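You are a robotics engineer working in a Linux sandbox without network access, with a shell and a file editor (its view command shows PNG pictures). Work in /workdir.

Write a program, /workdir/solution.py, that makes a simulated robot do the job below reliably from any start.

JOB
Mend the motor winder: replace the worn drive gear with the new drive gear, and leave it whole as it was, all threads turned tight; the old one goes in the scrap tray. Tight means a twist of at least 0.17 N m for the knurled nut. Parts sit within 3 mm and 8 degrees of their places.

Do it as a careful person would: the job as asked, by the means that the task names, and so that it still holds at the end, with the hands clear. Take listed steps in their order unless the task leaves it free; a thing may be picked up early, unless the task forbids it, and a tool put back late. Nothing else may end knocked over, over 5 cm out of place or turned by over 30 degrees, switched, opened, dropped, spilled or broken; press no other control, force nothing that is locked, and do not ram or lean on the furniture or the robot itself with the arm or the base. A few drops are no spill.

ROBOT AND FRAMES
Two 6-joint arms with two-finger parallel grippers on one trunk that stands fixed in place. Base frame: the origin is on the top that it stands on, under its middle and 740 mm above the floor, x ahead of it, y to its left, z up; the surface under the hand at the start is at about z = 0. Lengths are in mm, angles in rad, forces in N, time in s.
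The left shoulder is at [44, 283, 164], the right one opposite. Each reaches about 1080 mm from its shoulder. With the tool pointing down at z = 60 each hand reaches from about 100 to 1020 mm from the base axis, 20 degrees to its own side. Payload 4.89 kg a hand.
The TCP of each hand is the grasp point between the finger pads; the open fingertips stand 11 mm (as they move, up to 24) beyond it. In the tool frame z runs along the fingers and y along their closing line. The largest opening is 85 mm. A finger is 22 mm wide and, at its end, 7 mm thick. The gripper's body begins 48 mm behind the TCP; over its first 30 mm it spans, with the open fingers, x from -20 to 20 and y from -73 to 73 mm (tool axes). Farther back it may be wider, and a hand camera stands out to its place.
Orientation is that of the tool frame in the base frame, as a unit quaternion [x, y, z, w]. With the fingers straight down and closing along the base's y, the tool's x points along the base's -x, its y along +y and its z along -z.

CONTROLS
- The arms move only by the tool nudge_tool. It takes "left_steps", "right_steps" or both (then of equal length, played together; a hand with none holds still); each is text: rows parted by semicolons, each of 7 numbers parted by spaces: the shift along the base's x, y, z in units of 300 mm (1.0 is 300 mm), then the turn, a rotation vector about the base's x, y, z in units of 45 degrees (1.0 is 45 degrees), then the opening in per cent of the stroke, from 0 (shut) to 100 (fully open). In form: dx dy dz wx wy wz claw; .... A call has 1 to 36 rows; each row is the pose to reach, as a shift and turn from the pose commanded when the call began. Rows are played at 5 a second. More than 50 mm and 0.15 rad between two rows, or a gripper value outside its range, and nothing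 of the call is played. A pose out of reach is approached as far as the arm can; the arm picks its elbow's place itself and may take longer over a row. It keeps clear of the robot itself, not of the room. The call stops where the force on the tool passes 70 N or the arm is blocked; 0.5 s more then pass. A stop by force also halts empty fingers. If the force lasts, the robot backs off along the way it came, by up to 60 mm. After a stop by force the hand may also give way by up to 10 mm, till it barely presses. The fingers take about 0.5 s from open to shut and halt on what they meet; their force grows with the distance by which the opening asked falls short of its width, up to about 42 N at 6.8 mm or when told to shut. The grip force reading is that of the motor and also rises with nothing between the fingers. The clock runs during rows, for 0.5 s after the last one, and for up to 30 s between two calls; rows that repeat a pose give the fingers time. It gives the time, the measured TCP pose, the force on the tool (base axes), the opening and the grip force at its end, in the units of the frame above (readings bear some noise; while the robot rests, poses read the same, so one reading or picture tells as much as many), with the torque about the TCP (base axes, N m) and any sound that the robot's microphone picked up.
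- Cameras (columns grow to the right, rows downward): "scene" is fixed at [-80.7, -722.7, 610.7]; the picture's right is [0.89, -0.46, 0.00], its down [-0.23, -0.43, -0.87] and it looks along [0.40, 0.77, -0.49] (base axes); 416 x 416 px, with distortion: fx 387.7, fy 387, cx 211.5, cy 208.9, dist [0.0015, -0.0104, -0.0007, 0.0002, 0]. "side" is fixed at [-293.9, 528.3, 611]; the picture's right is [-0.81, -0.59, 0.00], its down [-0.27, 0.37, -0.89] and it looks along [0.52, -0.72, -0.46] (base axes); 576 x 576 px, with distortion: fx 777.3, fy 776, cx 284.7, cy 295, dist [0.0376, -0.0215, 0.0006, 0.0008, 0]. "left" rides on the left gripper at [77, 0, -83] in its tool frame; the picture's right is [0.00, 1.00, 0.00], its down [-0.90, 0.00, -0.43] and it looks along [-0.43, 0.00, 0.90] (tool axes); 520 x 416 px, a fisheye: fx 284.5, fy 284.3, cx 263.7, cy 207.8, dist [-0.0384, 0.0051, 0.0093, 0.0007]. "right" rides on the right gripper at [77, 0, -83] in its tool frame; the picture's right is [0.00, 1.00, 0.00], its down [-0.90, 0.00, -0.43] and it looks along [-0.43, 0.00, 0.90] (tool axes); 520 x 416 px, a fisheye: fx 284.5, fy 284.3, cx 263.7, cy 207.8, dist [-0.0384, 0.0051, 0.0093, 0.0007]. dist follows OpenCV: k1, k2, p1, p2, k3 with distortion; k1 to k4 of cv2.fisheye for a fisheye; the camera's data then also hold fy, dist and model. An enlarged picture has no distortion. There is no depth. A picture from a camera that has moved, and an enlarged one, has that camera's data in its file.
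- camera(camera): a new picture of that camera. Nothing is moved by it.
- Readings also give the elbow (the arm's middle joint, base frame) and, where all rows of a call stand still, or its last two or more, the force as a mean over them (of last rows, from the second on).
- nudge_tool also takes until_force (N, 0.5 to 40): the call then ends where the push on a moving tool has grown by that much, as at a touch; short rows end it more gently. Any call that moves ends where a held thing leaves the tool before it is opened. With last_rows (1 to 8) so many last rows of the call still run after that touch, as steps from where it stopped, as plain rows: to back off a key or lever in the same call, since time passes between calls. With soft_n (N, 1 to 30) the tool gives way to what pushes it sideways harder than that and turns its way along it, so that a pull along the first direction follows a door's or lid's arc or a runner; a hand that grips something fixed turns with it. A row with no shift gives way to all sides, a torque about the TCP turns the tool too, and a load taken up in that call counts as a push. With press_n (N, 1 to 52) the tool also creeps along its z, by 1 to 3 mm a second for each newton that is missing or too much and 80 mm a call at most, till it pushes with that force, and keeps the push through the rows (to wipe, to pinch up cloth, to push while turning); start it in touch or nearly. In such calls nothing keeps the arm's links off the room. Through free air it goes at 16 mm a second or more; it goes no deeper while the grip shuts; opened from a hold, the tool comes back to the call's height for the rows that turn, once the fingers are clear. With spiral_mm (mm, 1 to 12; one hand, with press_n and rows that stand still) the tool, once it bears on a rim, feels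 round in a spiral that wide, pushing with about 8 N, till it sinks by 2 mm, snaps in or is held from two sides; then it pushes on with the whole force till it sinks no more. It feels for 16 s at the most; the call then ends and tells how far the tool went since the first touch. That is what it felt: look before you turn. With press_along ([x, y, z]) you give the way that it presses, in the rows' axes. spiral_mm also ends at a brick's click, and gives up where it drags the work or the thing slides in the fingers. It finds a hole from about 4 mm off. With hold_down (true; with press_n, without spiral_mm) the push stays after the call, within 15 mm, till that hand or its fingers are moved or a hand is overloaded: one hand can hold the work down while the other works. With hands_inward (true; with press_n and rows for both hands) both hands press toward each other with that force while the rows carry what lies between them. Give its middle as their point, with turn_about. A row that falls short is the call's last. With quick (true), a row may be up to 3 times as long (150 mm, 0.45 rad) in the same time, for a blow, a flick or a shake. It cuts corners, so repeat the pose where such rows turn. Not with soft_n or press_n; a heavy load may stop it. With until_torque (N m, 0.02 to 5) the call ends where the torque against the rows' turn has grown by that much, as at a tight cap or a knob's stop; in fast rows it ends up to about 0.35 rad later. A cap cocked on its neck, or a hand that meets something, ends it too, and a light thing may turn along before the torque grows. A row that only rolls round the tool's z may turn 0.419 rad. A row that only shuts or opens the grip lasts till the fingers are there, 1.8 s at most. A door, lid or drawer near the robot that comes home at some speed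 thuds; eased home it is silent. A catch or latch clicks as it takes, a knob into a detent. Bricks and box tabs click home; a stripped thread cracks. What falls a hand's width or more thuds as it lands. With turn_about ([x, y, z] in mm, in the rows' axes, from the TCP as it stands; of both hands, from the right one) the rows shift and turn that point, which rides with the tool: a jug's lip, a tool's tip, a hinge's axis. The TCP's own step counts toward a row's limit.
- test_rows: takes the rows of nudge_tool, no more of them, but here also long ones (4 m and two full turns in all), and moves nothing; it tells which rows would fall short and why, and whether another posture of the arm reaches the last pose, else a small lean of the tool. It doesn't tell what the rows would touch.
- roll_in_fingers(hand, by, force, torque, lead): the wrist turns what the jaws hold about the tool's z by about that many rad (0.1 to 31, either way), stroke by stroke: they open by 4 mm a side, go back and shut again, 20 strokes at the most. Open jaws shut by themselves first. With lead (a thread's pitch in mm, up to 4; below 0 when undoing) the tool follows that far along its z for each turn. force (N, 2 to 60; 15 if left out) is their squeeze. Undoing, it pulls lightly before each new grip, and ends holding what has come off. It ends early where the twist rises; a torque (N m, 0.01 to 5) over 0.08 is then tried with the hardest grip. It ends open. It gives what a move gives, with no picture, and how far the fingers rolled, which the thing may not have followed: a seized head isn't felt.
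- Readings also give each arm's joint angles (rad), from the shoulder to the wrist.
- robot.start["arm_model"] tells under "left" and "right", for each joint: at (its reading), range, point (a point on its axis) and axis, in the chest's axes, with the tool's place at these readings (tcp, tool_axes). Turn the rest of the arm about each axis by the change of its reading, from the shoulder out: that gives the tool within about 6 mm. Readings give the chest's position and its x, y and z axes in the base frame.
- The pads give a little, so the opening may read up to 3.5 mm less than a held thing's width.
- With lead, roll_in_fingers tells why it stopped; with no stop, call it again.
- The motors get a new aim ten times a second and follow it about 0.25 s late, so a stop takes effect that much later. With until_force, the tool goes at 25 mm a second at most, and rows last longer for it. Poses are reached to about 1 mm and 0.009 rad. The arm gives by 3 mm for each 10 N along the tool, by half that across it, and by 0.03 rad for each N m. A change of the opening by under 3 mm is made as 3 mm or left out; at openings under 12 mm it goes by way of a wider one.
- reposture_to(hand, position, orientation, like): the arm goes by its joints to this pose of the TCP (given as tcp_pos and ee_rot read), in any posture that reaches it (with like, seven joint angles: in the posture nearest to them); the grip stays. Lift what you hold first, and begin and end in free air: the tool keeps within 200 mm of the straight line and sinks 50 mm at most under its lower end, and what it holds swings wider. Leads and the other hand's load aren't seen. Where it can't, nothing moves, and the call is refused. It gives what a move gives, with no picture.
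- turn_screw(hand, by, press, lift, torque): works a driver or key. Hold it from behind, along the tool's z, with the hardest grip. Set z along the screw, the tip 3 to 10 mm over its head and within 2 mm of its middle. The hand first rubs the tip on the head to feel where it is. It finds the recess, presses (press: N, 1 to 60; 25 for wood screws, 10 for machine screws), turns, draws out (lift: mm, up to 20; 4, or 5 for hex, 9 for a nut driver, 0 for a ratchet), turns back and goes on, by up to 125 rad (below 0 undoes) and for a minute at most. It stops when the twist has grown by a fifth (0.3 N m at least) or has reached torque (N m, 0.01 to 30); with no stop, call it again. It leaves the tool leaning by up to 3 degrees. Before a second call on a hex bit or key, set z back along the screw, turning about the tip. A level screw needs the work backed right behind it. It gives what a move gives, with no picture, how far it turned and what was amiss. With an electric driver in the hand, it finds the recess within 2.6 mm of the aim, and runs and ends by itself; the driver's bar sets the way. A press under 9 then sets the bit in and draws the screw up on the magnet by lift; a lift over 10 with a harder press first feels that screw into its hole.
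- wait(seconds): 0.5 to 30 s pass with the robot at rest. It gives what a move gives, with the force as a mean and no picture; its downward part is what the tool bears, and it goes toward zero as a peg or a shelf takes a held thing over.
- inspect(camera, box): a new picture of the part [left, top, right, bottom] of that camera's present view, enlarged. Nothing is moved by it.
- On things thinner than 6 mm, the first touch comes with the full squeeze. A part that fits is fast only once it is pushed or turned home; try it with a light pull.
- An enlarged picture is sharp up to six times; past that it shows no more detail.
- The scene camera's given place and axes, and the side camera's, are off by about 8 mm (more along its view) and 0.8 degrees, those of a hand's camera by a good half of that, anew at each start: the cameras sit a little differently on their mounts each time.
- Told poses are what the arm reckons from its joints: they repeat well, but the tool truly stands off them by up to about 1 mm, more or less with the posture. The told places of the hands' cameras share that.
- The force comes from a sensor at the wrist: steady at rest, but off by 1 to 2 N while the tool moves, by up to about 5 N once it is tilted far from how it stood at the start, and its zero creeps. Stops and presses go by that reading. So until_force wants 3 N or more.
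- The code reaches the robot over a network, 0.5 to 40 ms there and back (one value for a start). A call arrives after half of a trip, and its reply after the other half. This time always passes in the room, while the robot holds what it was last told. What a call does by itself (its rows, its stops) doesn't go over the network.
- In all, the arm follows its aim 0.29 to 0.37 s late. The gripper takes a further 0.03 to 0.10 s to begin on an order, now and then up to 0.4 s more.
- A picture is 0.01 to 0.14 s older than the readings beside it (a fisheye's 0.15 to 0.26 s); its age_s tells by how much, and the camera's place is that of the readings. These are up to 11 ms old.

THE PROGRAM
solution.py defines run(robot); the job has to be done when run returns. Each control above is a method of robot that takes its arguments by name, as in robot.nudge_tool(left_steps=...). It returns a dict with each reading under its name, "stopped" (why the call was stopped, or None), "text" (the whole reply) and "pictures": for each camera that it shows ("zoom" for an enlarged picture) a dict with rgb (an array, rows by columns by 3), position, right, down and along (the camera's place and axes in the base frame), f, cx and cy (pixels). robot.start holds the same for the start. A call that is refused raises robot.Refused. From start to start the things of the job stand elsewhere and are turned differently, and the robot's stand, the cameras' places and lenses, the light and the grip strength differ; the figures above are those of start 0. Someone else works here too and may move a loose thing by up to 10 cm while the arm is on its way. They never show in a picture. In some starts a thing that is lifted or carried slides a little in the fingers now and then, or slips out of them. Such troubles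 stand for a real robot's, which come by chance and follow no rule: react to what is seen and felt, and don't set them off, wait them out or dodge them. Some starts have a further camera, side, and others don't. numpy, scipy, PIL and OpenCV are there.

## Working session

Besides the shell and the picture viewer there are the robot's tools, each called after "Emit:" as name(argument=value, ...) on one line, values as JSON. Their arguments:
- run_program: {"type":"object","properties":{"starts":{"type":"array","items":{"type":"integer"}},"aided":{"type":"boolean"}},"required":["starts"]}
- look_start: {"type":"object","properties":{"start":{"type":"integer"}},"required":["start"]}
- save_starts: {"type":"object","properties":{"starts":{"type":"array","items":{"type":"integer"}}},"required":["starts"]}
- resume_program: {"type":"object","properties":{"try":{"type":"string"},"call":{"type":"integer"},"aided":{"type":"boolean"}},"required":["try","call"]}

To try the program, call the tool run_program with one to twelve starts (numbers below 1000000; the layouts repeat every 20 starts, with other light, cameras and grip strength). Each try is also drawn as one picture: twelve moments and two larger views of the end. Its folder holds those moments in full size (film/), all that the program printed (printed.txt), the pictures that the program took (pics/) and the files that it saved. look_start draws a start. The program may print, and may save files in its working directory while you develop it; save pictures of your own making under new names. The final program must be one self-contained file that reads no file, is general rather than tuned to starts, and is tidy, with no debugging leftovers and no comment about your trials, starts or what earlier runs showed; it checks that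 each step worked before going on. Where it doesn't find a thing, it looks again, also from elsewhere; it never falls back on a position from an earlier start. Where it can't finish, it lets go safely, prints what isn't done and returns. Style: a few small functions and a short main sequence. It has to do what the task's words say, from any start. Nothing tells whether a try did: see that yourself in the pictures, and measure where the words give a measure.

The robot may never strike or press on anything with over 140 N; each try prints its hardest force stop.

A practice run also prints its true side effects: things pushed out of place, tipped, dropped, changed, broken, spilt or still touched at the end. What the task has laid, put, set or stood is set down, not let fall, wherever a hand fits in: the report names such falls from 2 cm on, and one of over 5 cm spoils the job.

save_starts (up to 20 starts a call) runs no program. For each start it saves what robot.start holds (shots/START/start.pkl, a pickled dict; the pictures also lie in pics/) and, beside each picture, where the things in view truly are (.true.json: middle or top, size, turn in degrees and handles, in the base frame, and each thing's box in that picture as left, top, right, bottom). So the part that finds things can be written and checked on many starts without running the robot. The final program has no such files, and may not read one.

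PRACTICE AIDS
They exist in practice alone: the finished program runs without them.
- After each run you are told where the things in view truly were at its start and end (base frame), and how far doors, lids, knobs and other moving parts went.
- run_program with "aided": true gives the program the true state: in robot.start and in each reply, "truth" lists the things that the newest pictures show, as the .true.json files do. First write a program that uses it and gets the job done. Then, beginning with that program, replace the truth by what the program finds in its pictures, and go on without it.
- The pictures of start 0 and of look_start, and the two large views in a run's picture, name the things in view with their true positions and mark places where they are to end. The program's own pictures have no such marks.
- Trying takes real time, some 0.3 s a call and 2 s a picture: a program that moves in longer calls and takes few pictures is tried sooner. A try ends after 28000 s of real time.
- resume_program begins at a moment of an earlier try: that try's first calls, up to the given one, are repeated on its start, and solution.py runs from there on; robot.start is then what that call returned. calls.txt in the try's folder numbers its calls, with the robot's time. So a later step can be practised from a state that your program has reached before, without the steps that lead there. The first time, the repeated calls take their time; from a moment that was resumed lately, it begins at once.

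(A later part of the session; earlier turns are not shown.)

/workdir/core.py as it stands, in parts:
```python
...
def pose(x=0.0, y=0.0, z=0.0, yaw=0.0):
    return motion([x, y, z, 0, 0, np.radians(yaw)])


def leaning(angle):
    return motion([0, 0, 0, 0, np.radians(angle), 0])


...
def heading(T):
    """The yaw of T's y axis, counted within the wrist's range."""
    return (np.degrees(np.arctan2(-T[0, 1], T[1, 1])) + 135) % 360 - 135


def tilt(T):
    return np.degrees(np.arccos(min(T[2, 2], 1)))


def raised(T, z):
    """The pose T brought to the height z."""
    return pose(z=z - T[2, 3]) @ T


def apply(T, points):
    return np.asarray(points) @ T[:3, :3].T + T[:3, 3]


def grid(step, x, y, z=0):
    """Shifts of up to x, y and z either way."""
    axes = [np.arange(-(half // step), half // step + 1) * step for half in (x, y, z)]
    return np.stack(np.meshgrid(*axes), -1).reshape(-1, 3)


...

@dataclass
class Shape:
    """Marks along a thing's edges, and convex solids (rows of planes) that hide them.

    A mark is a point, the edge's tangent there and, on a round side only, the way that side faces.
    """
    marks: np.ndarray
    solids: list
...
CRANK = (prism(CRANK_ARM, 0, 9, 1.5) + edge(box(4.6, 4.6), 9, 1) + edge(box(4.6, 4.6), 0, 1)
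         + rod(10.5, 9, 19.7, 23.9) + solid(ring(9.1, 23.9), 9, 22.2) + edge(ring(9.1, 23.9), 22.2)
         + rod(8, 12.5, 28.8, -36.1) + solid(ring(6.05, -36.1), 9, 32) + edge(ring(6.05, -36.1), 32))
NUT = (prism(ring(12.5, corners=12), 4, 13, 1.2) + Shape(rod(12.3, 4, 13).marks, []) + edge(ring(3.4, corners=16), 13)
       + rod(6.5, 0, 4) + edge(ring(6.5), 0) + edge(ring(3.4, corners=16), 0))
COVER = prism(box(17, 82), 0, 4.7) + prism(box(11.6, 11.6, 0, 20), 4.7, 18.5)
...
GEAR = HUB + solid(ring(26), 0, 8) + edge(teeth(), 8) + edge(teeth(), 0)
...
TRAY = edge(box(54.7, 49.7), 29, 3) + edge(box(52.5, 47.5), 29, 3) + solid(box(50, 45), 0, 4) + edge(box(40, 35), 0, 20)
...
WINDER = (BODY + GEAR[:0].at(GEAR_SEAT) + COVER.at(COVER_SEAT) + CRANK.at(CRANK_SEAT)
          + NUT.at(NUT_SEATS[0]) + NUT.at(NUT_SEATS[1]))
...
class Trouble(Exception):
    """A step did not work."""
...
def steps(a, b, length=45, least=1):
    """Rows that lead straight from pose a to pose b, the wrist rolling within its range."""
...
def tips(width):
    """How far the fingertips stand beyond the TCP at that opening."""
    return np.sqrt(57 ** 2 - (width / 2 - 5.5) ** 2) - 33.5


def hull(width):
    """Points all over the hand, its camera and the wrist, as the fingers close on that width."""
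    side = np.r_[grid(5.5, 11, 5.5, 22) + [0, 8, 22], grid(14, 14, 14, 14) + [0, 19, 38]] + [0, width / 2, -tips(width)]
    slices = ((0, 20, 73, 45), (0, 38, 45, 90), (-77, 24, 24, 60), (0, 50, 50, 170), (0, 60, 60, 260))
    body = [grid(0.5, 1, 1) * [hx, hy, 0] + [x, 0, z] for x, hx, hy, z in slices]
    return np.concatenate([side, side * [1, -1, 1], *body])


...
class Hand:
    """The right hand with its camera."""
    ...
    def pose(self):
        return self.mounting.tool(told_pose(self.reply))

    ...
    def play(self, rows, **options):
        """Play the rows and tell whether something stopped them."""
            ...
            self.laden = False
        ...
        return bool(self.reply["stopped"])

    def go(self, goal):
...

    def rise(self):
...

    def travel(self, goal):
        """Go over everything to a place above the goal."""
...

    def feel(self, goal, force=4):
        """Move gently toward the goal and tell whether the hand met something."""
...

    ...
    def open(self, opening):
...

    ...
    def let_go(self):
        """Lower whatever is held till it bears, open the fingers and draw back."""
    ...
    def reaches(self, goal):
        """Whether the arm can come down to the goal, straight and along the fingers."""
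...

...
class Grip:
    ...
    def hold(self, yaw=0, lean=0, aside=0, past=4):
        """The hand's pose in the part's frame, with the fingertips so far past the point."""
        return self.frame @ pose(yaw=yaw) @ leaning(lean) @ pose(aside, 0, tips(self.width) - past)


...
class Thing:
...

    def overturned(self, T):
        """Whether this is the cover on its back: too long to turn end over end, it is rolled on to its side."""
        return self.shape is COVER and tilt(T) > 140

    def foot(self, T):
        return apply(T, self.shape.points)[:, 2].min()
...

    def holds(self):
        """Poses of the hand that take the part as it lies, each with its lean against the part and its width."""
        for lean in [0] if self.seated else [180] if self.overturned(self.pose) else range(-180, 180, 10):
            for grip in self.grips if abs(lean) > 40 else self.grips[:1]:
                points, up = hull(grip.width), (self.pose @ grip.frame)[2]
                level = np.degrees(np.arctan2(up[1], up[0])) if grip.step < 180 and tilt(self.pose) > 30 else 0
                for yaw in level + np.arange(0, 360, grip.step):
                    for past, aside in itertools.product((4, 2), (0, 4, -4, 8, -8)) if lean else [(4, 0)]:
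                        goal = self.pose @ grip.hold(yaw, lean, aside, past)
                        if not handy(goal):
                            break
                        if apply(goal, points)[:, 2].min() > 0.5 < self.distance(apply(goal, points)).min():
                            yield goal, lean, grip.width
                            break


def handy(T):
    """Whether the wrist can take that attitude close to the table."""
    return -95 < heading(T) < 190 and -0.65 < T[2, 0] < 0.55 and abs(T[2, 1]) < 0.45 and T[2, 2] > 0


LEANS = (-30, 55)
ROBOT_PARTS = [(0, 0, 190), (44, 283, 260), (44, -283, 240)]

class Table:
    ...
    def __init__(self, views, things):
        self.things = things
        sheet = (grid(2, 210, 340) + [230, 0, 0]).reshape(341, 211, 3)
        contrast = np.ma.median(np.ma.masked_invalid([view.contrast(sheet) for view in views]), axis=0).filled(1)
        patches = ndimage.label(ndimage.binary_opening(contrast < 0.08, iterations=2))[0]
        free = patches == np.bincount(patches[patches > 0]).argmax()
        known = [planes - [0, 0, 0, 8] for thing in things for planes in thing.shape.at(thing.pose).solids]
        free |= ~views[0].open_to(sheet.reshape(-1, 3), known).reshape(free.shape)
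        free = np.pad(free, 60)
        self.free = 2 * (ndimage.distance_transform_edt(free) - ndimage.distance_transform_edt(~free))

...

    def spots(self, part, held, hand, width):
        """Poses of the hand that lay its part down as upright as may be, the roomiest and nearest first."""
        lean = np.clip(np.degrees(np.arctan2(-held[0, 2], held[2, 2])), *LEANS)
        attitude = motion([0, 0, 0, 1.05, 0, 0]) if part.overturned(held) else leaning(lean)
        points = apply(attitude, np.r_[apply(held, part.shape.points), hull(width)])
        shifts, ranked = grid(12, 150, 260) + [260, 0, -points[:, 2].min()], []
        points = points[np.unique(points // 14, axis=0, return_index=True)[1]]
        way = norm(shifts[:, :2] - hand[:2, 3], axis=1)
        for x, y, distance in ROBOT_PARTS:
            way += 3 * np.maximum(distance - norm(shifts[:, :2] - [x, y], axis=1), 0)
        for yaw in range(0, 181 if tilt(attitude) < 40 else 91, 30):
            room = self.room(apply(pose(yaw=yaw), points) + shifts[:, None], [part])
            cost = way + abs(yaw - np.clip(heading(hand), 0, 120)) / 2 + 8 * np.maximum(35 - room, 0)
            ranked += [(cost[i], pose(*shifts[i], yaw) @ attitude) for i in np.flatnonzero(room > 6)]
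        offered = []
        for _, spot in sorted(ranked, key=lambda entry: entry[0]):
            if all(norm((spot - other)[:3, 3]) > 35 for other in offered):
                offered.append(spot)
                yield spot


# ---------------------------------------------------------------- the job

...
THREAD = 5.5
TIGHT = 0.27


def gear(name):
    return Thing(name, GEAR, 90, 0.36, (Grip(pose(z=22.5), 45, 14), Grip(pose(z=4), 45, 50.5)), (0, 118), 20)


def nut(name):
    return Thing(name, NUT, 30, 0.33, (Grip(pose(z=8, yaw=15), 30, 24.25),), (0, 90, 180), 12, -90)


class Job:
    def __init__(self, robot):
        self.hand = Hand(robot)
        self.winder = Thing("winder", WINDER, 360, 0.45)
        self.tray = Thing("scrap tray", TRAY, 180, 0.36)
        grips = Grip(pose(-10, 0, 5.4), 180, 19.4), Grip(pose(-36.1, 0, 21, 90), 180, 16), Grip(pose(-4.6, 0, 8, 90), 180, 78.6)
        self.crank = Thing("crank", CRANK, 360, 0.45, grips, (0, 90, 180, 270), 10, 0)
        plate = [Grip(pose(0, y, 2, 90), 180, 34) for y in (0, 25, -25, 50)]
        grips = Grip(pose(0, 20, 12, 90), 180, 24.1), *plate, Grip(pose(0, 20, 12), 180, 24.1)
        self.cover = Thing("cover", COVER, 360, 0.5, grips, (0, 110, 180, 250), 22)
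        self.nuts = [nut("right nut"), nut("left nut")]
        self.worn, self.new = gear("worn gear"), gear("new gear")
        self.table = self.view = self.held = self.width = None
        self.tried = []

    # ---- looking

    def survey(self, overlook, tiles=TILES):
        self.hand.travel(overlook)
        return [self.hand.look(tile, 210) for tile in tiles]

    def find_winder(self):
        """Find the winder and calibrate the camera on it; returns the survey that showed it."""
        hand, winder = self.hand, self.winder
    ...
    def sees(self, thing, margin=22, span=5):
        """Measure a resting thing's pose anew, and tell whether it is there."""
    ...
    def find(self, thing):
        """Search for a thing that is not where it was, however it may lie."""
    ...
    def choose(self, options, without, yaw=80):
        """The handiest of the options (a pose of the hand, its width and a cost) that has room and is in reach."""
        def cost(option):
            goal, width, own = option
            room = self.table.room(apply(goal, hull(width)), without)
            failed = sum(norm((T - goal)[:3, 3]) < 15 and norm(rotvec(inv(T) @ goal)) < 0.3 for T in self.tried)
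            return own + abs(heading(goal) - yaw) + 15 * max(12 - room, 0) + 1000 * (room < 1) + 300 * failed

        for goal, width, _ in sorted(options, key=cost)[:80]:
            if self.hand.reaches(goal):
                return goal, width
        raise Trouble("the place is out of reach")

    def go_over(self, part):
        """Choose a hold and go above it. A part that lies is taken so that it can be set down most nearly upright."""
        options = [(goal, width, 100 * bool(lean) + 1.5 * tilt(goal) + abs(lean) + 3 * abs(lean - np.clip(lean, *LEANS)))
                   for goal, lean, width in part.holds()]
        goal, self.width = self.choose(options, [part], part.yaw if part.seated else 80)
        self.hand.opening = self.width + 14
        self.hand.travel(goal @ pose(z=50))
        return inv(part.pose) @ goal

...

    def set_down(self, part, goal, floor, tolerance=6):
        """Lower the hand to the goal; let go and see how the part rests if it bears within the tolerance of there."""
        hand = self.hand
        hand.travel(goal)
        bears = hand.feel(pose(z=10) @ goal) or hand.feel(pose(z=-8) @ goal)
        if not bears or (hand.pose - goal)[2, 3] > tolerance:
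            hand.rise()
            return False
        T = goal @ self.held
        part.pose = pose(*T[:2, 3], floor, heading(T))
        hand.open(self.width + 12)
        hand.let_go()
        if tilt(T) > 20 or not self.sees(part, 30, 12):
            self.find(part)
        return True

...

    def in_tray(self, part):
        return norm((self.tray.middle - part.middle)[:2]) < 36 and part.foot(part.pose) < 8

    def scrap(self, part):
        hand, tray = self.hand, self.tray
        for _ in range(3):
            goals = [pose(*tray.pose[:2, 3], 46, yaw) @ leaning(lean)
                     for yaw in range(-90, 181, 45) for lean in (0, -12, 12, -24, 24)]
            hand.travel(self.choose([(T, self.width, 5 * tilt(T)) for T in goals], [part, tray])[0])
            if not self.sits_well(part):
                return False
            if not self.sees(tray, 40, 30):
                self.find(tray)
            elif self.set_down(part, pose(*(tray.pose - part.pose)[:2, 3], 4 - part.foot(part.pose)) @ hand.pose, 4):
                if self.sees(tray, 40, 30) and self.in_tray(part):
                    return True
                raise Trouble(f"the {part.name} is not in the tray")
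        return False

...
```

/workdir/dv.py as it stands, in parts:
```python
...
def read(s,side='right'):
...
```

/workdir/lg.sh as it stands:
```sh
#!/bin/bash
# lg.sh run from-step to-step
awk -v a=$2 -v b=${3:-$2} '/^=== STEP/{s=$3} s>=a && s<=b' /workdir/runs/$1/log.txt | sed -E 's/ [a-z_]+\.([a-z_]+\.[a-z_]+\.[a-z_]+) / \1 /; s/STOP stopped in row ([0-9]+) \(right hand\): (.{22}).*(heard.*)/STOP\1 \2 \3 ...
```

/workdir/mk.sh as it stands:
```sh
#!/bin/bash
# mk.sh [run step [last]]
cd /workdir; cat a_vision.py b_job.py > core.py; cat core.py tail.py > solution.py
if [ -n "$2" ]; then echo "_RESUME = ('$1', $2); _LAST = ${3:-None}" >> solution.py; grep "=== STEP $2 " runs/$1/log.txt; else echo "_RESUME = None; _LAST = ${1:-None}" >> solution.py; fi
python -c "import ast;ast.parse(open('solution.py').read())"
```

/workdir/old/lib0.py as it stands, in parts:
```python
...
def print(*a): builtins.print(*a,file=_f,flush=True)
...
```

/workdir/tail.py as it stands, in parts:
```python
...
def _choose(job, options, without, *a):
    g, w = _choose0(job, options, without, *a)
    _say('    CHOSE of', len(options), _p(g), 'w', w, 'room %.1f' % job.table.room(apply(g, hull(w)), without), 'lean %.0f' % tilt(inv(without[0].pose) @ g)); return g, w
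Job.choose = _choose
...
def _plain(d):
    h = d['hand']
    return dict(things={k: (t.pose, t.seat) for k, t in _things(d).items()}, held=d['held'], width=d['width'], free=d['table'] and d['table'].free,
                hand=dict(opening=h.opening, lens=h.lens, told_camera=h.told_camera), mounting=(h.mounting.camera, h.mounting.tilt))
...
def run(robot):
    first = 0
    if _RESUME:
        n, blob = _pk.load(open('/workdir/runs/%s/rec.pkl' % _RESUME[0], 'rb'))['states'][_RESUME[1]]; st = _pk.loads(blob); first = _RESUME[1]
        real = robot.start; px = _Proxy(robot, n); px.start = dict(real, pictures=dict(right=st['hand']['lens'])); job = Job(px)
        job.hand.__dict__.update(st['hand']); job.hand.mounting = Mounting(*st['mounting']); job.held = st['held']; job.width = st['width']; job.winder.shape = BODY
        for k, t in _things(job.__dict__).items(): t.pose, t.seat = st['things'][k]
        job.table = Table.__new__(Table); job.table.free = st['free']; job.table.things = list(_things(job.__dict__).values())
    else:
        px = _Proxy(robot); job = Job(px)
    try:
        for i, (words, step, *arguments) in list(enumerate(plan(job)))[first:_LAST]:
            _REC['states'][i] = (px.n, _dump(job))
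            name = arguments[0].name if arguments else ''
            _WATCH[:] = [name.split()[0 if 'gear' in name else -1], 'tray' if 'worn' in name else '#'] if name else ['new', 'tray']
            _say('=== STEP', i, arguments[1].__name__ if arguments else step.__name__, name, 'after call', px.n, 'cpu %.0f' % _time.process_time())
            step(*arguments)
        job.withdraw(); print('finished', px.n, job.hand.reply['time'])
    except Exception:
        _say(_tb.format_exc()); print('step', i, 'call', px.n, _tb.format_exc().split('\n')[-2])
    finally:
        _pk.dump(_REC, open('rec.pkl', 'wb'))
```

```bash
cd /workdir && cp b_job.py old/b_job_v3.py && python - <<'EOF'
s = open('b_job.py').read()
def rep(a, b, n=1):
    global s
    assert s.count(a) == n, (a, s.count(a))
    s = s.replace(a, b)

rep('''@dataclass
class Grip:
    """A point to grip a part at; the fingers close along the frame's y axis, or turned by steps about its z."""
    frame: np.ndarray
    step: float
    width: float
''', '''ANY_LEAN = tuple(range(-180, 180, 10))


@dataclass
class Grip:
    """A point to grip a part at; the fingers close along the frame's y axis, or turned by steps about its z."""
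    frame: np.ndarray
    step: float
    width: float
    leans: tuple = tuple(lean for lean in ANY_LEAN if abs(lean) > 40)
''')
rep('''    def overturned(self, T):
        """Whether this is the cover on its back: too long to turn end over end, it is rolled on to its side."""
        return self.shape is COVER and tilt(T) > 140

''', '')
a = s.index('    def holds(self):'); b = s.index('def handy(T):')
s = s[:a] + '''    def holds(self):
        """Poses of the hand that take the part as it lies, each with its grip and its lean against the part."""
        for grip in self.grips:
            points, up = hull(grip.width), (self.pose @ grip.frame)[2]
            level = np.degrees(np.arctan2(up[1], up[0])) if grip.step < 180 and tilt(self.pose) > 30 else 0
            leans = [lean for lean in grip.leans if not (lean and self.seated)]
            for lean, yaw in itertools.product(leans, level + np.arange(0, 360, grip.step)):
                for past, aside in itertools.product((4, 2), (0, 4, -4, 8, -8)) if lean else [(4, 0)]:
                    goal = self.pose @ grip.hold(yaw, lean, aside, past)
                    if not handy(goal):
                        break
                    if apply(goal, points)[:, 2].min() > 0.5 < self.distance(apply(goal, points)).min():
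                        yield goal, grip, lean
                        break


''' + s[b:]
rep('''LEANS = (-30, 55)
ROBOT_PARTS''', '''ROBOT_PARTS''')
rep('''        free = np.pad(free, 60)
''', '''        for x, y, distance in ROBOT_PARTS:
            free &= norm(sheet - [x, y, 0], axis=2) > distance / 2
        free = np.pad(free, 60)
''')
a = s.index('    def spots(self'); b = s.index('# ---------------------------------------------------------------- the job')
print(s[a:b])
s = s[:a] + '''    def spots(self, part, points, yaws, hand):
        """Frames on the table with room for the points, the roomiest and nearest to the hand first."""
        shifts, ranked, offered = grid(12, 150, 260) + [260, 0, 0], [], []
        points = points[np.unique(points // 14, axis=0, return_index=True)[1]]
        way = norm(shifts[:, :2] - hand[:2, 3], axis=1)
        for x, y, distance in ROBOT_PARTS:
            way += 3 * np.maximum(distance - norm(shifts - [x, y, 0], axis=1), 0)
        for yaw in yaws:
            room = self.room(apply(pose(yaw=yaw), points) + shifts[:, None], [part])
            cost = way + abs(yaw - np.clip(heading(hand), 0, 120)) / 2 + 8 * np.maximum(35 - room, 0)
            ranked += [(cost[i], pose(*shifts[i], yaw)) for i in np.flatnonzero(room > 6)]
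        for _, spot in sorted(ranked, key=lambda entry: entry[0]):
            if len(offered) < 25 and all(norm((spot - other)[:3, 3]) > 35 for other in offered):
                offered.append(spot)
                yield spot


''' + s[b:]
rep('''TIGHT = 0.27
''', '''TIGHT = 0.27
LEANS = (-30, 55)
COVER_END = Grip(pose(0, 60, 8, 90), 360, 34, (130, 140, 150, 160))
''')
a = s.index('def gear(name):'); b = s.index('    # ---- looking')
s = s[:a] + '''def gear(name):
    grips = Grip(pose(z=22.5), 45, 14, ANY_LEAN), Grip(pose(z=4), 45, 50.5)
    return Thing(name, GEAR, 90, 0.36, grips, (0, 118), 20)


def nut(name):
    return Thing(name, NUT, 30, 0.33, (Grip(pose(z=8, yaw=15), 30, 24.25, ANY_LEAN),), (0, 90, 180), 12, -90)


def crank():
    grips = (Grip(pose(-10, 0, 5.4), 180, 19.4, ANY_LEAN), Grip(pose(-36.1, 0, 21, 90), 180, 16),
             Grip(pose(-4.6, 0, 8, 90), 180, 78.6))
    return Thing("crank", CRANK, 360, 0.45, grips, (0, 90, 180, 270), 10, 0)


def cover():
    on_its_back = [Grip(pose(0, y, 2, 90), 180, 34, (180,)) for y in (0, 25, -25, 50)]
    grips = Grip(pose(0, 20, 12, 90), 180, 24.1, ANY_LEAN), COVER_END, *on_its_back, Grip(pose(0, 20, 12), 180, 24.1)
    return Thing("cover", COVER, 360, 0.5, grips, (0, 110, 180, 250), 22)


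class Job:
    def __init__(self, robot):
        self.hand = Hand(robot)
        self.winder, self.tray = Thing("winder", WINDER, 360, 0.45), Thing("scrap tray", TRAY, 180, 0.36)
        self.crank, self.cover, self.nuts = crank(), cover(), [nut("right nut"), nut("left nut")]
        self.worn, self.new = gear("worn gear"), gear("new gear")
        self.table = self.view = self.held = self.grip = None
        self.tried = []

''' + s[b:]
rep('''(a pose of the hand, its width and a cost)''', '''(a pose of the hand, its grip and a cost)''')
rep('''            goal, width, own = option
            room = self.table.room(apply(goal, hull(width)), without)''', '''            goal, grip, own = option
            room = self.table.room(apply(goal, hull(grip.width)), without)''')
rep('''        for goal, width, _ in sorted(options, key=cost)[:80]:
            if self.hand.reaches(goal):
                return goal, width''', '''        for goal, grip, _ in sorted(options, key=cost)[:80]:
            if self.hand.reaches(goal):
                return goal, grip''')
a = s.index('        """Choose a hold and go above it.'); b = s.index('        self.hand.opening = self.width + 14')
s = s[:a] + '''        """Choose a hold and go above it; a part that lies is taken so that it can be set down most nearly upright."""
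        def cost(lean):
            return 100 * bool(lean) + abs(lean) + 3 * abs(lean - np.clip(lean, *LEANS)) + 300 * (lean == 180)

        options = [(goal, grip, cost(lean) + 1.5 * tilt(goal)) for goal, grip, lean in part.holds()]
        goal, self.grip = self.choose(options, [part], part.yaw if part.seated else 80)
''' + s[b:]
a = s.index('    def set_down(self'); b = s.index('    def in_tray(self')
s = s[:a] + '''    def release(self, part, T, floor=0):
        """Let go of the part at the pose T, and see how it has come to rest."""
        part.pose = pose(*T[:2, 3], floor, heading(T))
        self.hand.open(self.width + 12)
        self.hand.let_go()
        if tilt(T) > 20 or not self.sees(part, 30, 12):
            self.find(part)

    def set_down(self, part, goal, floor, tolerance=6):
        """Lower the hand to the goal, and let go if the part bears within the tolerance of there."""
        hand = self.hand
        hand.travel(goal)
        bears = hand.feel(pose(z=10) @ goal) or hand.feel(pose(z=-8) @ goal)
        if not bears or (hand.pose - goal)[2, 3] > tolerance:
            hand.rise()
            return False
        self.release(part, goal @ self.held, floor)
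        return True

    def turn_over(self, part):
        """Stand the cover on its far end, just past upright, and lower it on an arc; it swivels in the fingers."""
        hand, pivot, length = self.hand, apply(self.held, [0, 64, 2]), 146
        arc = [pose(1.1 * length * (np.cos(angle) - 1), 0, length * np.sin(angle))
               @ leaning((tilt(self.held) - 75) * np.degrees(angle) / 75) @ pose(*-pivot)
               for angle in np.radians(np.linspace(75, 6, 36))]
        flat = pose(-64, 0, 0, -90)
        points = np.concatenate([apply(flat, part.shape.points), *(apply(T, hull(self.width)) for T in arc[::7])])
        for spot in self.table.spots(part, points, (60, 90, 120), hand.pose):
            if hand.reaches(spot @ arc[0]) and hand.reaches(spot @ arc[-1]):
                for T in raised(hand.pose, 300), raised(spot @ arc[0], 300), pose(z=6) @ spot @ arc[0]:
                    hand.go(T)
                hand.play([steps(hand.pose, spot @ T)[-1] for T in arc])
                self.release(part, spot @ flat)
                return True
        raise Trouble(f"there is no room to turn the {part.name} over")

    def park(self, part):
        """Lay the held part down as upright as may be. One that hangs askew bears early, and is let go at last."""
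        if self.grip is COVER_END:
            return self.turn_over(part)
        lean = np.clip(np.degrees(np.arctan2(-self.held[0, 2], self.held[2, 2])), *LEANS)
        yaws = range(0, 181 if lean < 40 else 91, 30)
        if self.grip.leans == (180,):
            lean, yaws = 0, range(90, 181, 30)
        points = np.r_[apply(self.held, part.shape.points), hull(self.width)]
        attitude = pose(z=-apply(leaning(lean), points)[:, 2].min()) @ leaning(lean)
        goals = (spot @ attitude for spot in self.table.spots(part, apply(attitude, points), yaws, self.hand.pose))
        for goal, tolerance in zip(filter(self.hand.reaches, goals), (6, 20, 45, 90)):
            if self.set_down(part, goal, 0, tolerance):
                return True
        raise Trouble(f"there is no place for the {part.name}")

''' + s[b:]
rep('(T, self.width, 5 * tilt(T))', '(T, self.grip, 5 * tilt(T))')
s = s.replace('self.width', 'self.grip.width').replace('tips(self.grip.width) - past', 'tips(self.width) - past')
open('b_job.py', 'w').write(s)

t = open('tail.py').read()
t = t.replace("'w', w, 'room %.1f' % job.table.room(apply(g, hull(w)), without)", "'w', w.width, 'room %.1f' % job.table.room(apply(g, hull(w.width)), without)")
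t = t.replace("width=d['width'], ", "").replace("job.width = st['width']; ", "")
open('tail.py', 'w').write(t)
EOF
grep -n "width" tail_drop.py; cat tail_drop.py; ./mk.sh 021_start134 7 8; awk 'length > 120 {print FILENAME": "FNR}' core.py
```

```text
    def spots(self, part, held, hand, width):
        """Poses of the hand that lay its part down as upright as may be, the roomiest and nearest first."""
        lean = np.clip(np.degrees(np.arctan2(-held[0, 2], held[2, 2])), *LEANS)
        attitude = motion([0, 0, 0, 1.05, 0, 0]) if part.overturned(held) else leaning(lean)
        points = apply(attitude, np.r_[apply(held, part.shape.points), hull(width)])
        shifts, ranked = grid(12, 150, 260) + [260, 0, -points[:, 2].min()], []
        points = points[np.unique(points // 14, axis=0, return_index=True)[1]]
        way = norm(shifts[:, :2] - hand[:2, 3], axis=1)
        for x, y, distance in ROBOT_PARTS:
            way += 3 * np.maximum(distance - norm(shifts[:, :2] - [x, y], axis=1), 0)
        for yaw in range(0, 181 if tilt(attitude) < 40 else 91, 30):
            room = self.room(apply(pose(yaw=yaw), points) + shifts[:, None], [part])
            cost = way + abs(yaw - np.clip(heading(hand), 0, 120)) / 2 + 8 * np.maximum(35 - room, 0)
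            ranked += [(cost[i], pose(*shifts[i], yaw) @ attitude) for i in np.flatnonzero(room > 6)]
        offered = []
        for _, spot in sorted(ranked, key=lambda entry: entry[0]):
            if all(norm((spot - other)[:3, 3]) > 35 for other in offered):
                offered.append(spot)
                yield spot




# ---- deliberate drops, to practise the recovery
_rng = np.random.default_rng(_SEED)
_play0, _bring0, _armed = Hand.play, Job.bring, [0]
def _bring(job, part, deliver):
    _armed[0] = int(_rng.random() < _P.get(part.name.split()[-1], 0.55)) * int(_rng.integers(1, 3))
    if deliver == job.park: _armed[0] *= int(_rng.random() < 0.7)
    return _bring0(job, part, deliver)
Job.bring = _bring
def _play(hand, rows, **k):
    if _armed[0] and hand.laden and not k and _sys._getframe(1).f_code.co_name == 'go' and _sys._getframe(2).f_code.co_name in ('rise', 'travel') and len(rows) > 1:
        _armed[0] -= 1
        if not _armed[0]:
            i = int(_rng.integers(1, len(rows) + 1)); _say('    DROP after row', i, 'of', len(rows))
            hand.reply = hand.robot.nudge_tool(right_steps=text(rows[:i], 0) + ';' + text((rows[i:] + rows[-1:] * 2)[:2], 45))
            hand.reply = hand.robot.nudge_tool(right_steps=text(STILL, 0))
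            hand.laden = False
            raise Trouble('dropped on purpose')
    return _play0(hand, rows, **k)
Hand.play = _play
_run0 = run
def run(robot):
    global _rng
    _rng = np.random.default_rng(_SEED + int(abs(robot.start['right_tcp_pos'][0] * 1000 + robot.start['pictures']['right']['rgb'].sum())))
    _run0(robot)
=== STEP 7 fit cover after call 498 cpu 396
core.py: 628
```

Emit:
resume_program(try="021_start134", call=515, aided=true)

```text
start 134: the program ran to its end; ended at 1678 s after 256 calls; force stops 0; side effects: none; picture: runs/025_start134/film.png
truly, at the start (base frame, mm): double gear middle [202.0, -30.0, 56.0], turned -90.0 degrees; new drive gear middle [302.0, 54.0, 22.0], turned 56.0 degrees; winder cover middle [202.0, -40.0, 76.0], turned -90.0 degrees; winder crank middle [197.0, -62.0, 104.0], turned 180.0 degrees; knurled nut middle [202.0, 32.0, 77.0], turned -90.0 degrees; knurled nut middle [202.0, -112.0, 77.0], turned -90.0 degrees; worn drive gear middle [202.0, -62.0, 77.0], turned -90.0 degrees; scrap tray top [254.0, 181.0, 4.0], turned -69.0 degrees; winder leaflet middle [478.0, -28.0, 133.0], turned -96.0 degrees; scrap tray middle [254.0, 181.0, 15.0], turned -69.0 degrees; clamp bar middle [407.0, -365.0, 16.0], turned 0.0 degrees
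truly, at the end (base frame, mm): double gear middle [202.0, -30.0, 56.0], turned -90.0 degrees; new drive gear middle [202.0, -62.0, 77.0], turned 90.0 degrees; winder cover middle [297.0, 23.0, 8.0], turned -60.0 degrees; winder crank middle [273.0, -205.0, 16.0], turned 120.0 degrees; knurled nut middle [273.0, -25.0, 7.0], turned 67.0 degrees; knurled nut middle [308.0, -132.0, 7.0], turned 15.0 degrees; worn drive gear middle [255.0, 182.0, 26.0], turned -46.0 degrees; scrap tray top [255.0, 182.0, 4.0], turned -69.0 degrees; winding hook middle [202.0, 2.0, 38.0], turned to 0.3 degrees (shut 0.0, open 360.0); winder leaflet middle [478.0, -28.0, 133.0], turned -96.0 degrees; scrap tray middle [255.0, 182.0, 15.0], turned -69.0 degrees; wing rib middle [242.0, -328.0, 18.0], turned -90.0 degrees; root rib middle [242.0, -355.0, 18.0], turned -90.0 degrees; clamp bar middle [357.0, -365.0, 16.0], turned 0.0 degrees
truly, parts that move: winding hook turns from 0 (shut) to 360 (open) degrees: 0.3 at the start, 0.3 to 0.3 on the way, 0.3 at the end
Trying again: the cover is not where it should be.
solution.py:47: RuntimeWarning: invalid value encountered in arccos
  return np.degrees(np.arccos(min(T[2, 2], 1)))
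step 7 call 754 <run_path>.Trouble: the cover could not be brought to its place
```

```bash
cd /workdir && W=170 ./lg.sh 025_start134 7 7 | grep -v "find.look\|survey\|find.travel\|go_over\|TEST every" | head -120
```

```text
=== STEP 7 fit cover after call 498 cpu 1
499 take.travel.go t1021 201.7 -39.2 150.1 y60.3 t(0.4 0.2) F [-0.7,-0.5,-0.1] Tz -0.02 op 23.9   
    CHOSE of 8 128.4 132.1 31.1 y60.2 t(0.0 -0.0) w 24.1 room 34.2 lean 0
503 sees.look.look PIC winder co [161,108,11] y-112.0 t167 f-14.0
    FIT COVER 0.09 131.1 118.0 0.0 y-25.5 t(0.0 0.0)  from guess 9.3 9.1 0.0 y4.3 t(0.0 0.0)  in hand -10.7 -9.0 -149.8 y-85.8 t(-0.1 0.1)
    FIND cover last 118.5 114.8 0.0 y-29.8 t(0.0 0.0)
    FOUND cover [161.2 107.7  11.7] tilt 166 cpu 118
531 take.travel.go t1147 201.6 -39.6 150.3 y180.1 t(0.1 -0.2) F [-0.1,-0.2,0.2] Tz -0.02 op 38.0   
    CHOSE of 4 155.6 105.8 36.6 y66.3 t(-10.0 -9.1) w 34 room 15.1 lean 180
535 sees.look.look PIC winder co [161,108,11] y-112.0 t167 f-14.0
    FIT COVER 0.90 159.0 107.1 20.7 y-22.1 t(1.2 169.3)  from guess 0.2 0.0 -0.0 y0.0 t(0.0 -0.0)  in hand -11.1 11.0 -129.6 y-89.7 t(-0.0 179.9)
    CHOSE of 4 155.4 105.9 36.5 y66.3 t(-10.0 -9.1) w 34 room 15.3 lean nan
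538 take.approach.feel t1156 144.9 102.6 85.3 y66.2 t(-10.0 -8.7) F [-0.9,-0.5,-0.6] Tz 0.0 op 48.1 {'force': 8}  
539 take.approach.feel t1159 150.0 104.0 57.7 y66.0 t(-9.8 -9.2) F [-0.5,-0.6,-0.7] Tz 0.01 op 48.1 {'force': 8}  
541 sees.look.look PIC winder co [161,108,11] y-112.0 t167 f-14.0
    FIT COVER 0.80 158.8 106.7 20.7 y-22.1 t(1.2 169.3)  from guess 0.0 -0.5 -0.1 y0.0 t(0.0 -0.0)  in hand -0.1 -0.4 -38.0 y-89.7 t(-0.0 179.9)
542 take.approach.feel t1163 152.1 104.2 50.6 y66.5 t(-9.8 -9.1) F [-0.5,-0.5,-0.2] Tz 0.01 op 48.1 {'force': 8}  
543 take.approach.feel t1165 155.1 105.7 36.1 y66.0 t(-9.9 -9.1) F [-0.3,-0.6,0.0] Tz 0.01 op 48.1 {'force': 8}  
544 shut_on.shut.open t1167 155.0 105.6 36.2 y66.2 t(-9.9 -8.9) F [-0.9,-0.4,-0.2] Tz 0.01 op 34.0   
545 take.feel t1169 155.0 106.3 61.2 y66.2 t(-9.9 -8.9) F [-0.5,-1.0,-1.2] Tz 0.0 op 34.0 {'force': 12}  
546 take.rise.go t1170 154.9 105.0 149.9 y66.2 t(-9.9 -8.7) F [-0.4,-0.5,-1.2] Tz -0.02 op 34.0   
548 set_down.travel.go t1175 296.8 24.4 150.2 y119.9 t(-0.1 -0.1) F [-0.8,-0.1,-0.5] Tz -0.02 op 34.0   
549 park.set_down.feel t1180 295.5 24.5 44.6 y119.9 t(-0.1 -0.1) F [-0.7,-0.2,-0.2] Tz -0.01 op 34.0 {'force': 4}  
550 park.set_down.feel t1182 296.1 24.4 35.8 y120.3 t(0.2 -0.0) F [-0.3,0.1,0.5] Tz 0.0 op 34.0 {'force': 4} STOP7 the force on the tool 
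551 set_down.release.open t1183 296.1 24.4 35.8 y120.3 t(0.2 -0.0) F [-0.6,-0.2,0.3] Tz 0.0 op 46.0   
552 release.let_go.go t1184 295.8 23.8 60.3 y120.3 t(0.2 -0.1) F [-0.4,-0.8,-0.4] Tz -0.03 op 46.0   
553 let_go.rise.go t1185 296.2 23.7 150.6 y120.3 t(0.1 -0.1) F [-0.7,-0.4,-0.2] Tz -0.03 op 46.0   
    FIND cover last 296.3 24.2 0.0 y30.1 t(0.0 0.0)
    FOUND cover [296.9  23.5   9.1] tilt 171 cpu 161
563 take.travel.go t1230 201.6 -39.6 150.9 y179.8 t(-0.1 -0.2) F [-0.4,-0.7,0.0] Tz -0.01 op 46.0   
    CHOSE of 11 298.5 19.7 34.3 y120.3 t(-1.1 -9.0) w 34 room 9.1 lean 180
567 sees.look.look PIC winder co [297,23,8] y-60.0 t171 f-14.0
    FIT COVER 0.82 297.4 21.8 18.2 y30.5 t(0.1 178.3)  from guess 0.2 -0.2 -0.0 y0.0 t(0.0 -0.0)  in hand -11.0 1.1 -131.2 y-89.9 t(-0.0 179.9)
    CHOSE of 11 298.4 19.4 34.3 y120.3 t(-1.1 -9.0) w 34 room 8.8 lean nan
570 take.approach.feel t1238 301.7 12.2 83.4 y120.3 t(-0.8 -9.2) F [0.2,-0.2,-0.2] Tz 0.01 op 49.2 {'force': 8}  
571 take.approach.feel t1241 299.9 15.8 56.4 y120.3 t(-1.2 -8.9) F [-0.1,-0.2,0.0] Tz -0.01 op 49.2 {'force': 8}  
573 sees.look.look PIC winder co [297,23,8] y-60.0 t171 f-14.0
    FIT COVER 0.69 297.6 21.8 18.2 y30.5 t(0.1 178.3)  from guess -0.1 -0.1 0.0 y0.0 t(0.0 -0.0)  in hand 0.4 -0.0 -38.9 y-89.9 t(0.0 -179.7)
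574 take.approach.feel t1244 298.8 17.5 47.6 y120.3 t(-1.2 -8.9) F [-0.3,-0.6,0.1] Tz 0.0 op 49.2 {'force': 8}  
575 take.approach.feel t1247 298.8 18.9 34.4 y120.5 t(-1.0 -9.1) F [-0.1,-0.7,-0.2] Tz 0.0 op 49.2 {'force': 8}  
576 shut_on.shut.open t1249 298.8 18.9 34.6 y120.5 t(-1.0 -9.1) F [-0.2,-0.4,-0.2] Tz -0.01 op 34.0   
577 take.feel t1251 298.6 19.2 59.6 y120.6 t(-1.0 -9.2) F [-0.2,-0.6,-1.1] Tz -0.02 op 34.0 {'force': 12}  
578 take.rise.go t1252 298.1 19.0 149.8 y120.5 t(-0.9 -9.0) F [-0.3,-0.8,-1.6] Tz -0.03 op 34.0   
580 set_down.travel.go t1255 296.4 24.6 150.2 y120.1 t(0.1 -0.2) F [-0.3,-0.7,-1.0] Tz -0.03 op 34.0   
581 park.set_down.feel t1261 295.9 24.0 45.3 y120.1 t(0.2 -0.1) F [-0.2,-0.3,-0.5] Tz 0.01 op 34.0 {'force': 4}  
582 park.set_down.feel t1263 296.3 24.5 36.8 y120.1 t(0.2 -0.1) F [-0.2,-0.7,0.3] Tz -0.01 op 34.0 {'force': 4} STOP7 the force on the tool 
583 set_down.release.open t1264 296.3 24.5 36.7 y120.1 t(0.2 -0.1) F [-0.3,-0.4,-0.1] Tz -0.01 op 46.0   
584 release.let_go.go t1265 296.1 23.4 61.4 y119.7 t(0.1 0.1) F [0.1,-0.9,0.0] Tz -0.02 op 46.0   
585 let_go.rise.go t1266 296.5 23.9 149.9 y119.7 t(0.0 0.0) F [0.1,-0.7,-0.5] Tz -0.01 op 46.0   
    FIND cover last 295.9 24.5 0.0 y29.8 t(0.0 0.0)
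    FOUND cover [297.1  23.7   8.7] tilt 171 cpu 198
595 take.travel.go t1310 202.0 -40.4 149.9 y179.9 t(0.1 -0.1) F [-0.2,-0.5,0.1] Tz -0.01 op 46.0   
    CHOSE of 11 298.6 20.1 34.0 y120.1 t(-1.2 -8.9) w 34 room 9.5 lean 180
599 sees.look.look PIC winder co [297,23,8] y-60.0 t171 f-14.0
    FIT COVER 0.95 297.5 22.3 17.8 y30.3 t(0.1 178.3)  from guess 0.2 -0.0 -0.0 y0.0 t(0.0 -0.0)  in hand -11.4 1.3 -132.2 y-90.3 t(-0.0 179.8)
    CHOSE of 11 298.5 19.9 34.0 y120.1 t(-1.2 -8.9) w 34 room 9.4 lean 180
602 take.approach.feel t1318 300.8 12.1 82.9 y120.0 t(-1.2 -8.9) F [-0.1,-0.6,-0.3] Tz -0.01 op 49.2 {'force': 8}  
603 take.approach.feel t1321 300.0 16.8 55.7 y120.0 t(-0.8 -9.1) F [-0.1,-0.4,0.2] Tz -0.02 op 49.2 {'force': 8}  
605 sees.look.look PIC winder co [297,23,8] y-60.0 t171 f-14.0
    FIT COVER 0.91 297.3 21.9 17.8 y30.3 t(0.1 178.3)  from guess 0.4 -0.2 -0.0 y0.0 t(0.0 -0.0)  in hand -0.3 0.6 -38.3 y-89.8 t(-0.0 179.8)
606 take.approach.feel t1324 299.1 17.6 48.2 y120.0 t(-0.7 -8.7) F [-0.2,-0.4,0.2] Tz -0.03 op 49.2 {'force': 8}  
607 take.approach.feel t1327 298.3 19.7 34.5 y120.0 t(-1.2 -8.9) F [0.1,-0.7,0.0] Tz -0.03 op 49.2 {'force': 8}  
608 shut_on.shut.open t1329 298.4 19.7 34.7 y120.3 t(-1.2 -8.9) F [0.1,-0.4,2.4] Tz -0.02 op 34.0   
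609 take.feel t1331 298.0 19.3 58.5 y120.3 t(-1.2 -8.9) F [0.0,-0.9,-0.9] Tz -0.05 op 34.0 {'force': 12}  
610 take.rise.go t1333 297.8 19.0 150.3 y120.4 t(-1.2 -8.7) F [-0.4,-0.5,-1.1] Tz -0.03 op 34.0   
612 set_down.travel.go t1336 296.3 24.7 150.2 y119.8 t(-0.3 -0.0) F [-0.3,-0.9,-0.7] Tz -0.02 op 34.0   
613 park.set_down.feel t1342 296.8 24.0 45.3 y119.9 t(0.3 -0.2) F [0.0,-0.5,-0.5] Tz 0.0 op 34.0 {'force': 4}  
614 park.set_down.feel t1344 295.7 24.1 36.3 y119.9 t(0.3 -0.2) F [-0.5,-0.6,0.6] Tz -0.02 op 34.0 {'force': 4} STOP7 the force on the tool 
615 set_down.release.open t1345 295.7 24.2 36.3 y119.9 t(0.5 0.3) F [-0.5,-0.5,0.2] Tz -0.02 op 46.0   
616 release.let_go.go t1346 295.6 23.9 61.3 y119.9 t(0.6 0.2) F [-0.2,-0.5,0.1] Tz -0.02 op 46.0   
617 let_go.rise.go t1347 296.4 24.0 150.1 y119.9 t(0.4 0.2) F [-0.1,-0.8,-0.6] Tz -0.03 op 46.0   
    FIND cover last 295.9 23.7 0.0 y29.7 t(0.0 0.0)
    FOUND cover [296.9  23.    9.2] tilt 171 cpu 234
627 take.travel.go t1391 202.2 -39.9 149.9 y179.9 t(0.2 0.2) F [-0.2,-0.9,0.0] Tz -0.02 op 46.0   
    CHOSE of 11 298.4 19.3 34.5 y119.8 t(-1.2 -9.0) w 34 room 8.8 lean 180
631 sees.look.look PIC winder co [297,23,8] y-60.0 t171 f-14.0
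    FIT COVER 0.84 297.1 21.5 18.3 y30.0 t(0.1 178.2)  from guess 0.4 0.0 0.0 y0.0 t(0.0 -0.0)  in hand -11.2 1.9 -131.9 y-90.0 t(-0.0 -179.9)
    CHOSE of 11 298.1 19.1 34.5 y119.8 t(-1.2 -9.0) w 34 room 8.6 lean 180
634 take.approach.feel t1399 301.0 11.6 83.5 y119.9 t(-1.0 -8.6) F [-0.2,-0.4,0.1] Tz -0.02 op 49.2 {'force': 8}  
635 take.approach.feel t1402 299.3 16.3 55.6 y119.8 t(-1.2 -9.1) F [-0.1,-0.7,0.3] Tz 0.0 op 49.2 {'force': 8}  
637 sees.look.look PIC winder co [297,23,8] y-60.0 t171 f-14.0
    FIT COVER 0.62 297.1 21.4 18.3 y30.0 t(0.1 178.2)  from guess 0.0 -0.2 -0.0 y0.0 t(0.0 -0.0)  in hand -0.5 0.3 -37.8 y-90.0 t(-0.0 -179.9)
638 take.approach.feel t1405 299.7 16.2 48.7 y119.8 t(-1.2 -9.2) F [-0.2,-0.4,0.1] Tz 0.0 op 49.2 {'force': 8}  
639 take.approach.feel t1408 297.2 19.0 34.4 y119.9 t(-1.0 -8.6) F [-0.2,-0.5,0.1] Tz -0.01 op 49.2 {'force': 8}  
640 shut_on.shut.open t1409 297.3 19.1 34.5 y119.9 t(-1.0 -8.6) F [-0.1,-0.9,-0.2] Tz -0.01 op 34.0   
641 take.feel t1411 297.4 19.3 59.2 y119.9 t(-1.0 -8.6) F [0.2,-0.8,-1.3] Tz -0.03 op 34.0 {'force': 12}  
642 take.rise.go t1413 296.8 18.9 149.9 y119.9 t(-0.9 -8.7) F [-0.1,-0.8,-1.2] Tz -0.04 op 34.0   
644 set_down.travel.go t1415 296.7 24.9 150.1 y119.9 t(-0.1 -0.2) F [-0.4,-0.7,-0.6] Tz -0.02 op 34.0   
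645 park.set_down.feel t1421 296.3 23.5 44.6 y119.9 t(0.2 0.3) F [-0.1,-0.7,-0.7] Tz 0.01 op 34.0 {'force': 4}  
646 park.set_down.feel t1423 295.8 23.9 36.5 y119.9 t(0.1 0.2) F [-0.3,-1.0,0.8] Tz -0.01 op 34.0 {'force': 4} STOP7 the force on the tool 
647 set_down.release.open t1424 295.8 24.0 36.5 y119.9 t(0.1 0.2) F [-0.2,-0.7,0.5] Tz -0.02 op 46.0   
648 release.let_go.go t1424 295.5 23.6 60.7 y119.9 t(0.1 0.2) F [-0.2,-0.6,-0.2] Tz -0.02 op 46.0   
649 let_go.rise.go t1426 295.7 23.7 150.8 y119.9 t(0.1 0.2) F [-0.5,-0.5,-0.3] Tz -0.04 op 46.0   
    FIND cover last 296.8 24.0 0.0 y30.0 t(0.0 0.0)
    FOUND cover [297.5  22.4   8.6] tilt 171 cpu 272
659 take.travel.go t1470 201.8 -40.1 150.3 y180.0 t(0.1 -0.1) F [0.1,-0.4,0.2] Tz -0.02 op 46.0   
    CHOSE of 11 299.0 18.7 33.9 y119.9 t(-1.3 -8.9) w 34 room 8.3 lean 180
663 sees.look.look PIC winder co [297,22,8] y-60.0 t171 f-14.0
    FIT COVER 0.94 297.7 20.9 17.7 y30.1 t(0.2 178.1)  from guess 0.4 -0.0 -0.0 y0.0 t(0.0 -0.0)  in hand -10.6 2.3 -131.8 y-90.2 t(-0.0 -179.7)
    CHOSE of 11 298.7 18.5 33.9 y119.9 t(-1.3 -8.9) w 34 room 8.1 lean 180
666 take.approach.feel t1478 301.4 11.4 82.8 y120.2 t(-1.4 -8.9) F [-0.1,-0.7,0.0] Tz -0.01 op 49.2 {'force': 8}  
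667 take.approach.feel t1481 299.9 14.9 55.5 y119.8 t(-1.1 -8.6) F [0.1,-0.3,0.2] Tz -0.01 op 49.2 {'force': 8}  
669 sees.look.look PIC winder co [297,22,8] y-60.0 t171 f-14.0
    FIT COVER 0.94 297.7 20.6 17.7 y30.1 t(0.2 178.1)  from guess 0.2 -0.3 -0.0 y0.0 t(0.0 -0.0)  in hand 0.2 0.1 -38.3 y-89.9 t(0.0 180.0)
670 take.approach.feel t1484 299.2 16.1 47.9 y119.8 t(-1.0 -9.1) F [0.0,-0.2,0.0] Tz -0.01 op 49.2 {'force': 8}  
671 take.approach.feel t1487 299.0 18.2 33.9 y119.8 t(-1.0 -9.1) F [0.0,-0.7,0.0] Tz 0.01 op 49.2 {'force': 8}  
672 shut_on.shut.open t1488 299.1 18.2 33.9 y119.8 t(-1.2 -8.9) F [-0.2,-1.0,0.0] Tz -0.02 op 34.0   
673 take.feel t1490 299.0 17.9 58.3 y119.8 t(-1.2 -8.9) F [0.1,-0.8,-1.3] Tz -0.02 op 34.0 {'force': 12}  
674 take.rise.go t1492 298.6 17.9 150.3 y119.8 t(-1.2 -8.9) F [-0.1,-0.1,-1.3] Tz -0.04 op 34.0   
676 set_down.travel.go t1494 296.1 24.4 150.2 y119.8 t(-0.0 -0.2) F [-0.1,-0.7,-0.7] Tz -0.03 op 34.0   
677 park.set_down.feel t1500 296.1 24.3 44.8 y119.8 t(-0.0 -0.2) F [-0.2,-0.6,-0.5] Tz -0.01 op 34.0 {'force': 4}  
678 park.set_down.feel t1502 296.3 24.2 36.0 y119.9 t(0.1 0.2) F [-1.0,-0.6,0.3] Tz 0.0 op 34.0 {'force': 4} STOP7 the force on the tool 
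679 set_down.release.open t1503 296.3 24.2 36.0 y119.9 t(0.1 0.2) F [-0.8,-0.6,-0.1] Tz -0.01 op 46.0   
680 release.let_go.go t1504 295.4 23.7 60.4 y119.9 t(0.1 0.2) F [-0.2,-0.3,-0.1] Tz -0.02 op 46.0   
681 let_go.rise.go t1505 295.9 24.0 150.5 y119.9 t(0.1 0.2) F [-0.5,-0.9,-0.6] Tz -0.03 op 46.0   
    FIND cover last 295.5 24.0 0.0 y30.0 t(0.0 0.0)
    FOUND cover [297.1  23.4   9. ] tilt 171 cpu 314
691 take.travel.go t1549 201.9 -39.7 149.8 y179.7 t(0.3 -0.2) F [0.1,-0.4,0.0] Tz -0.02 op 46.0   
    CHOSE of 11 298.7 19.7 34.2 y120.4 t(-1.0 -8.9) w 34 room 9.1 lean 180
695 sees.look.look PIC winder co [297,23,8] y-60.0 t171 f-14.0
```

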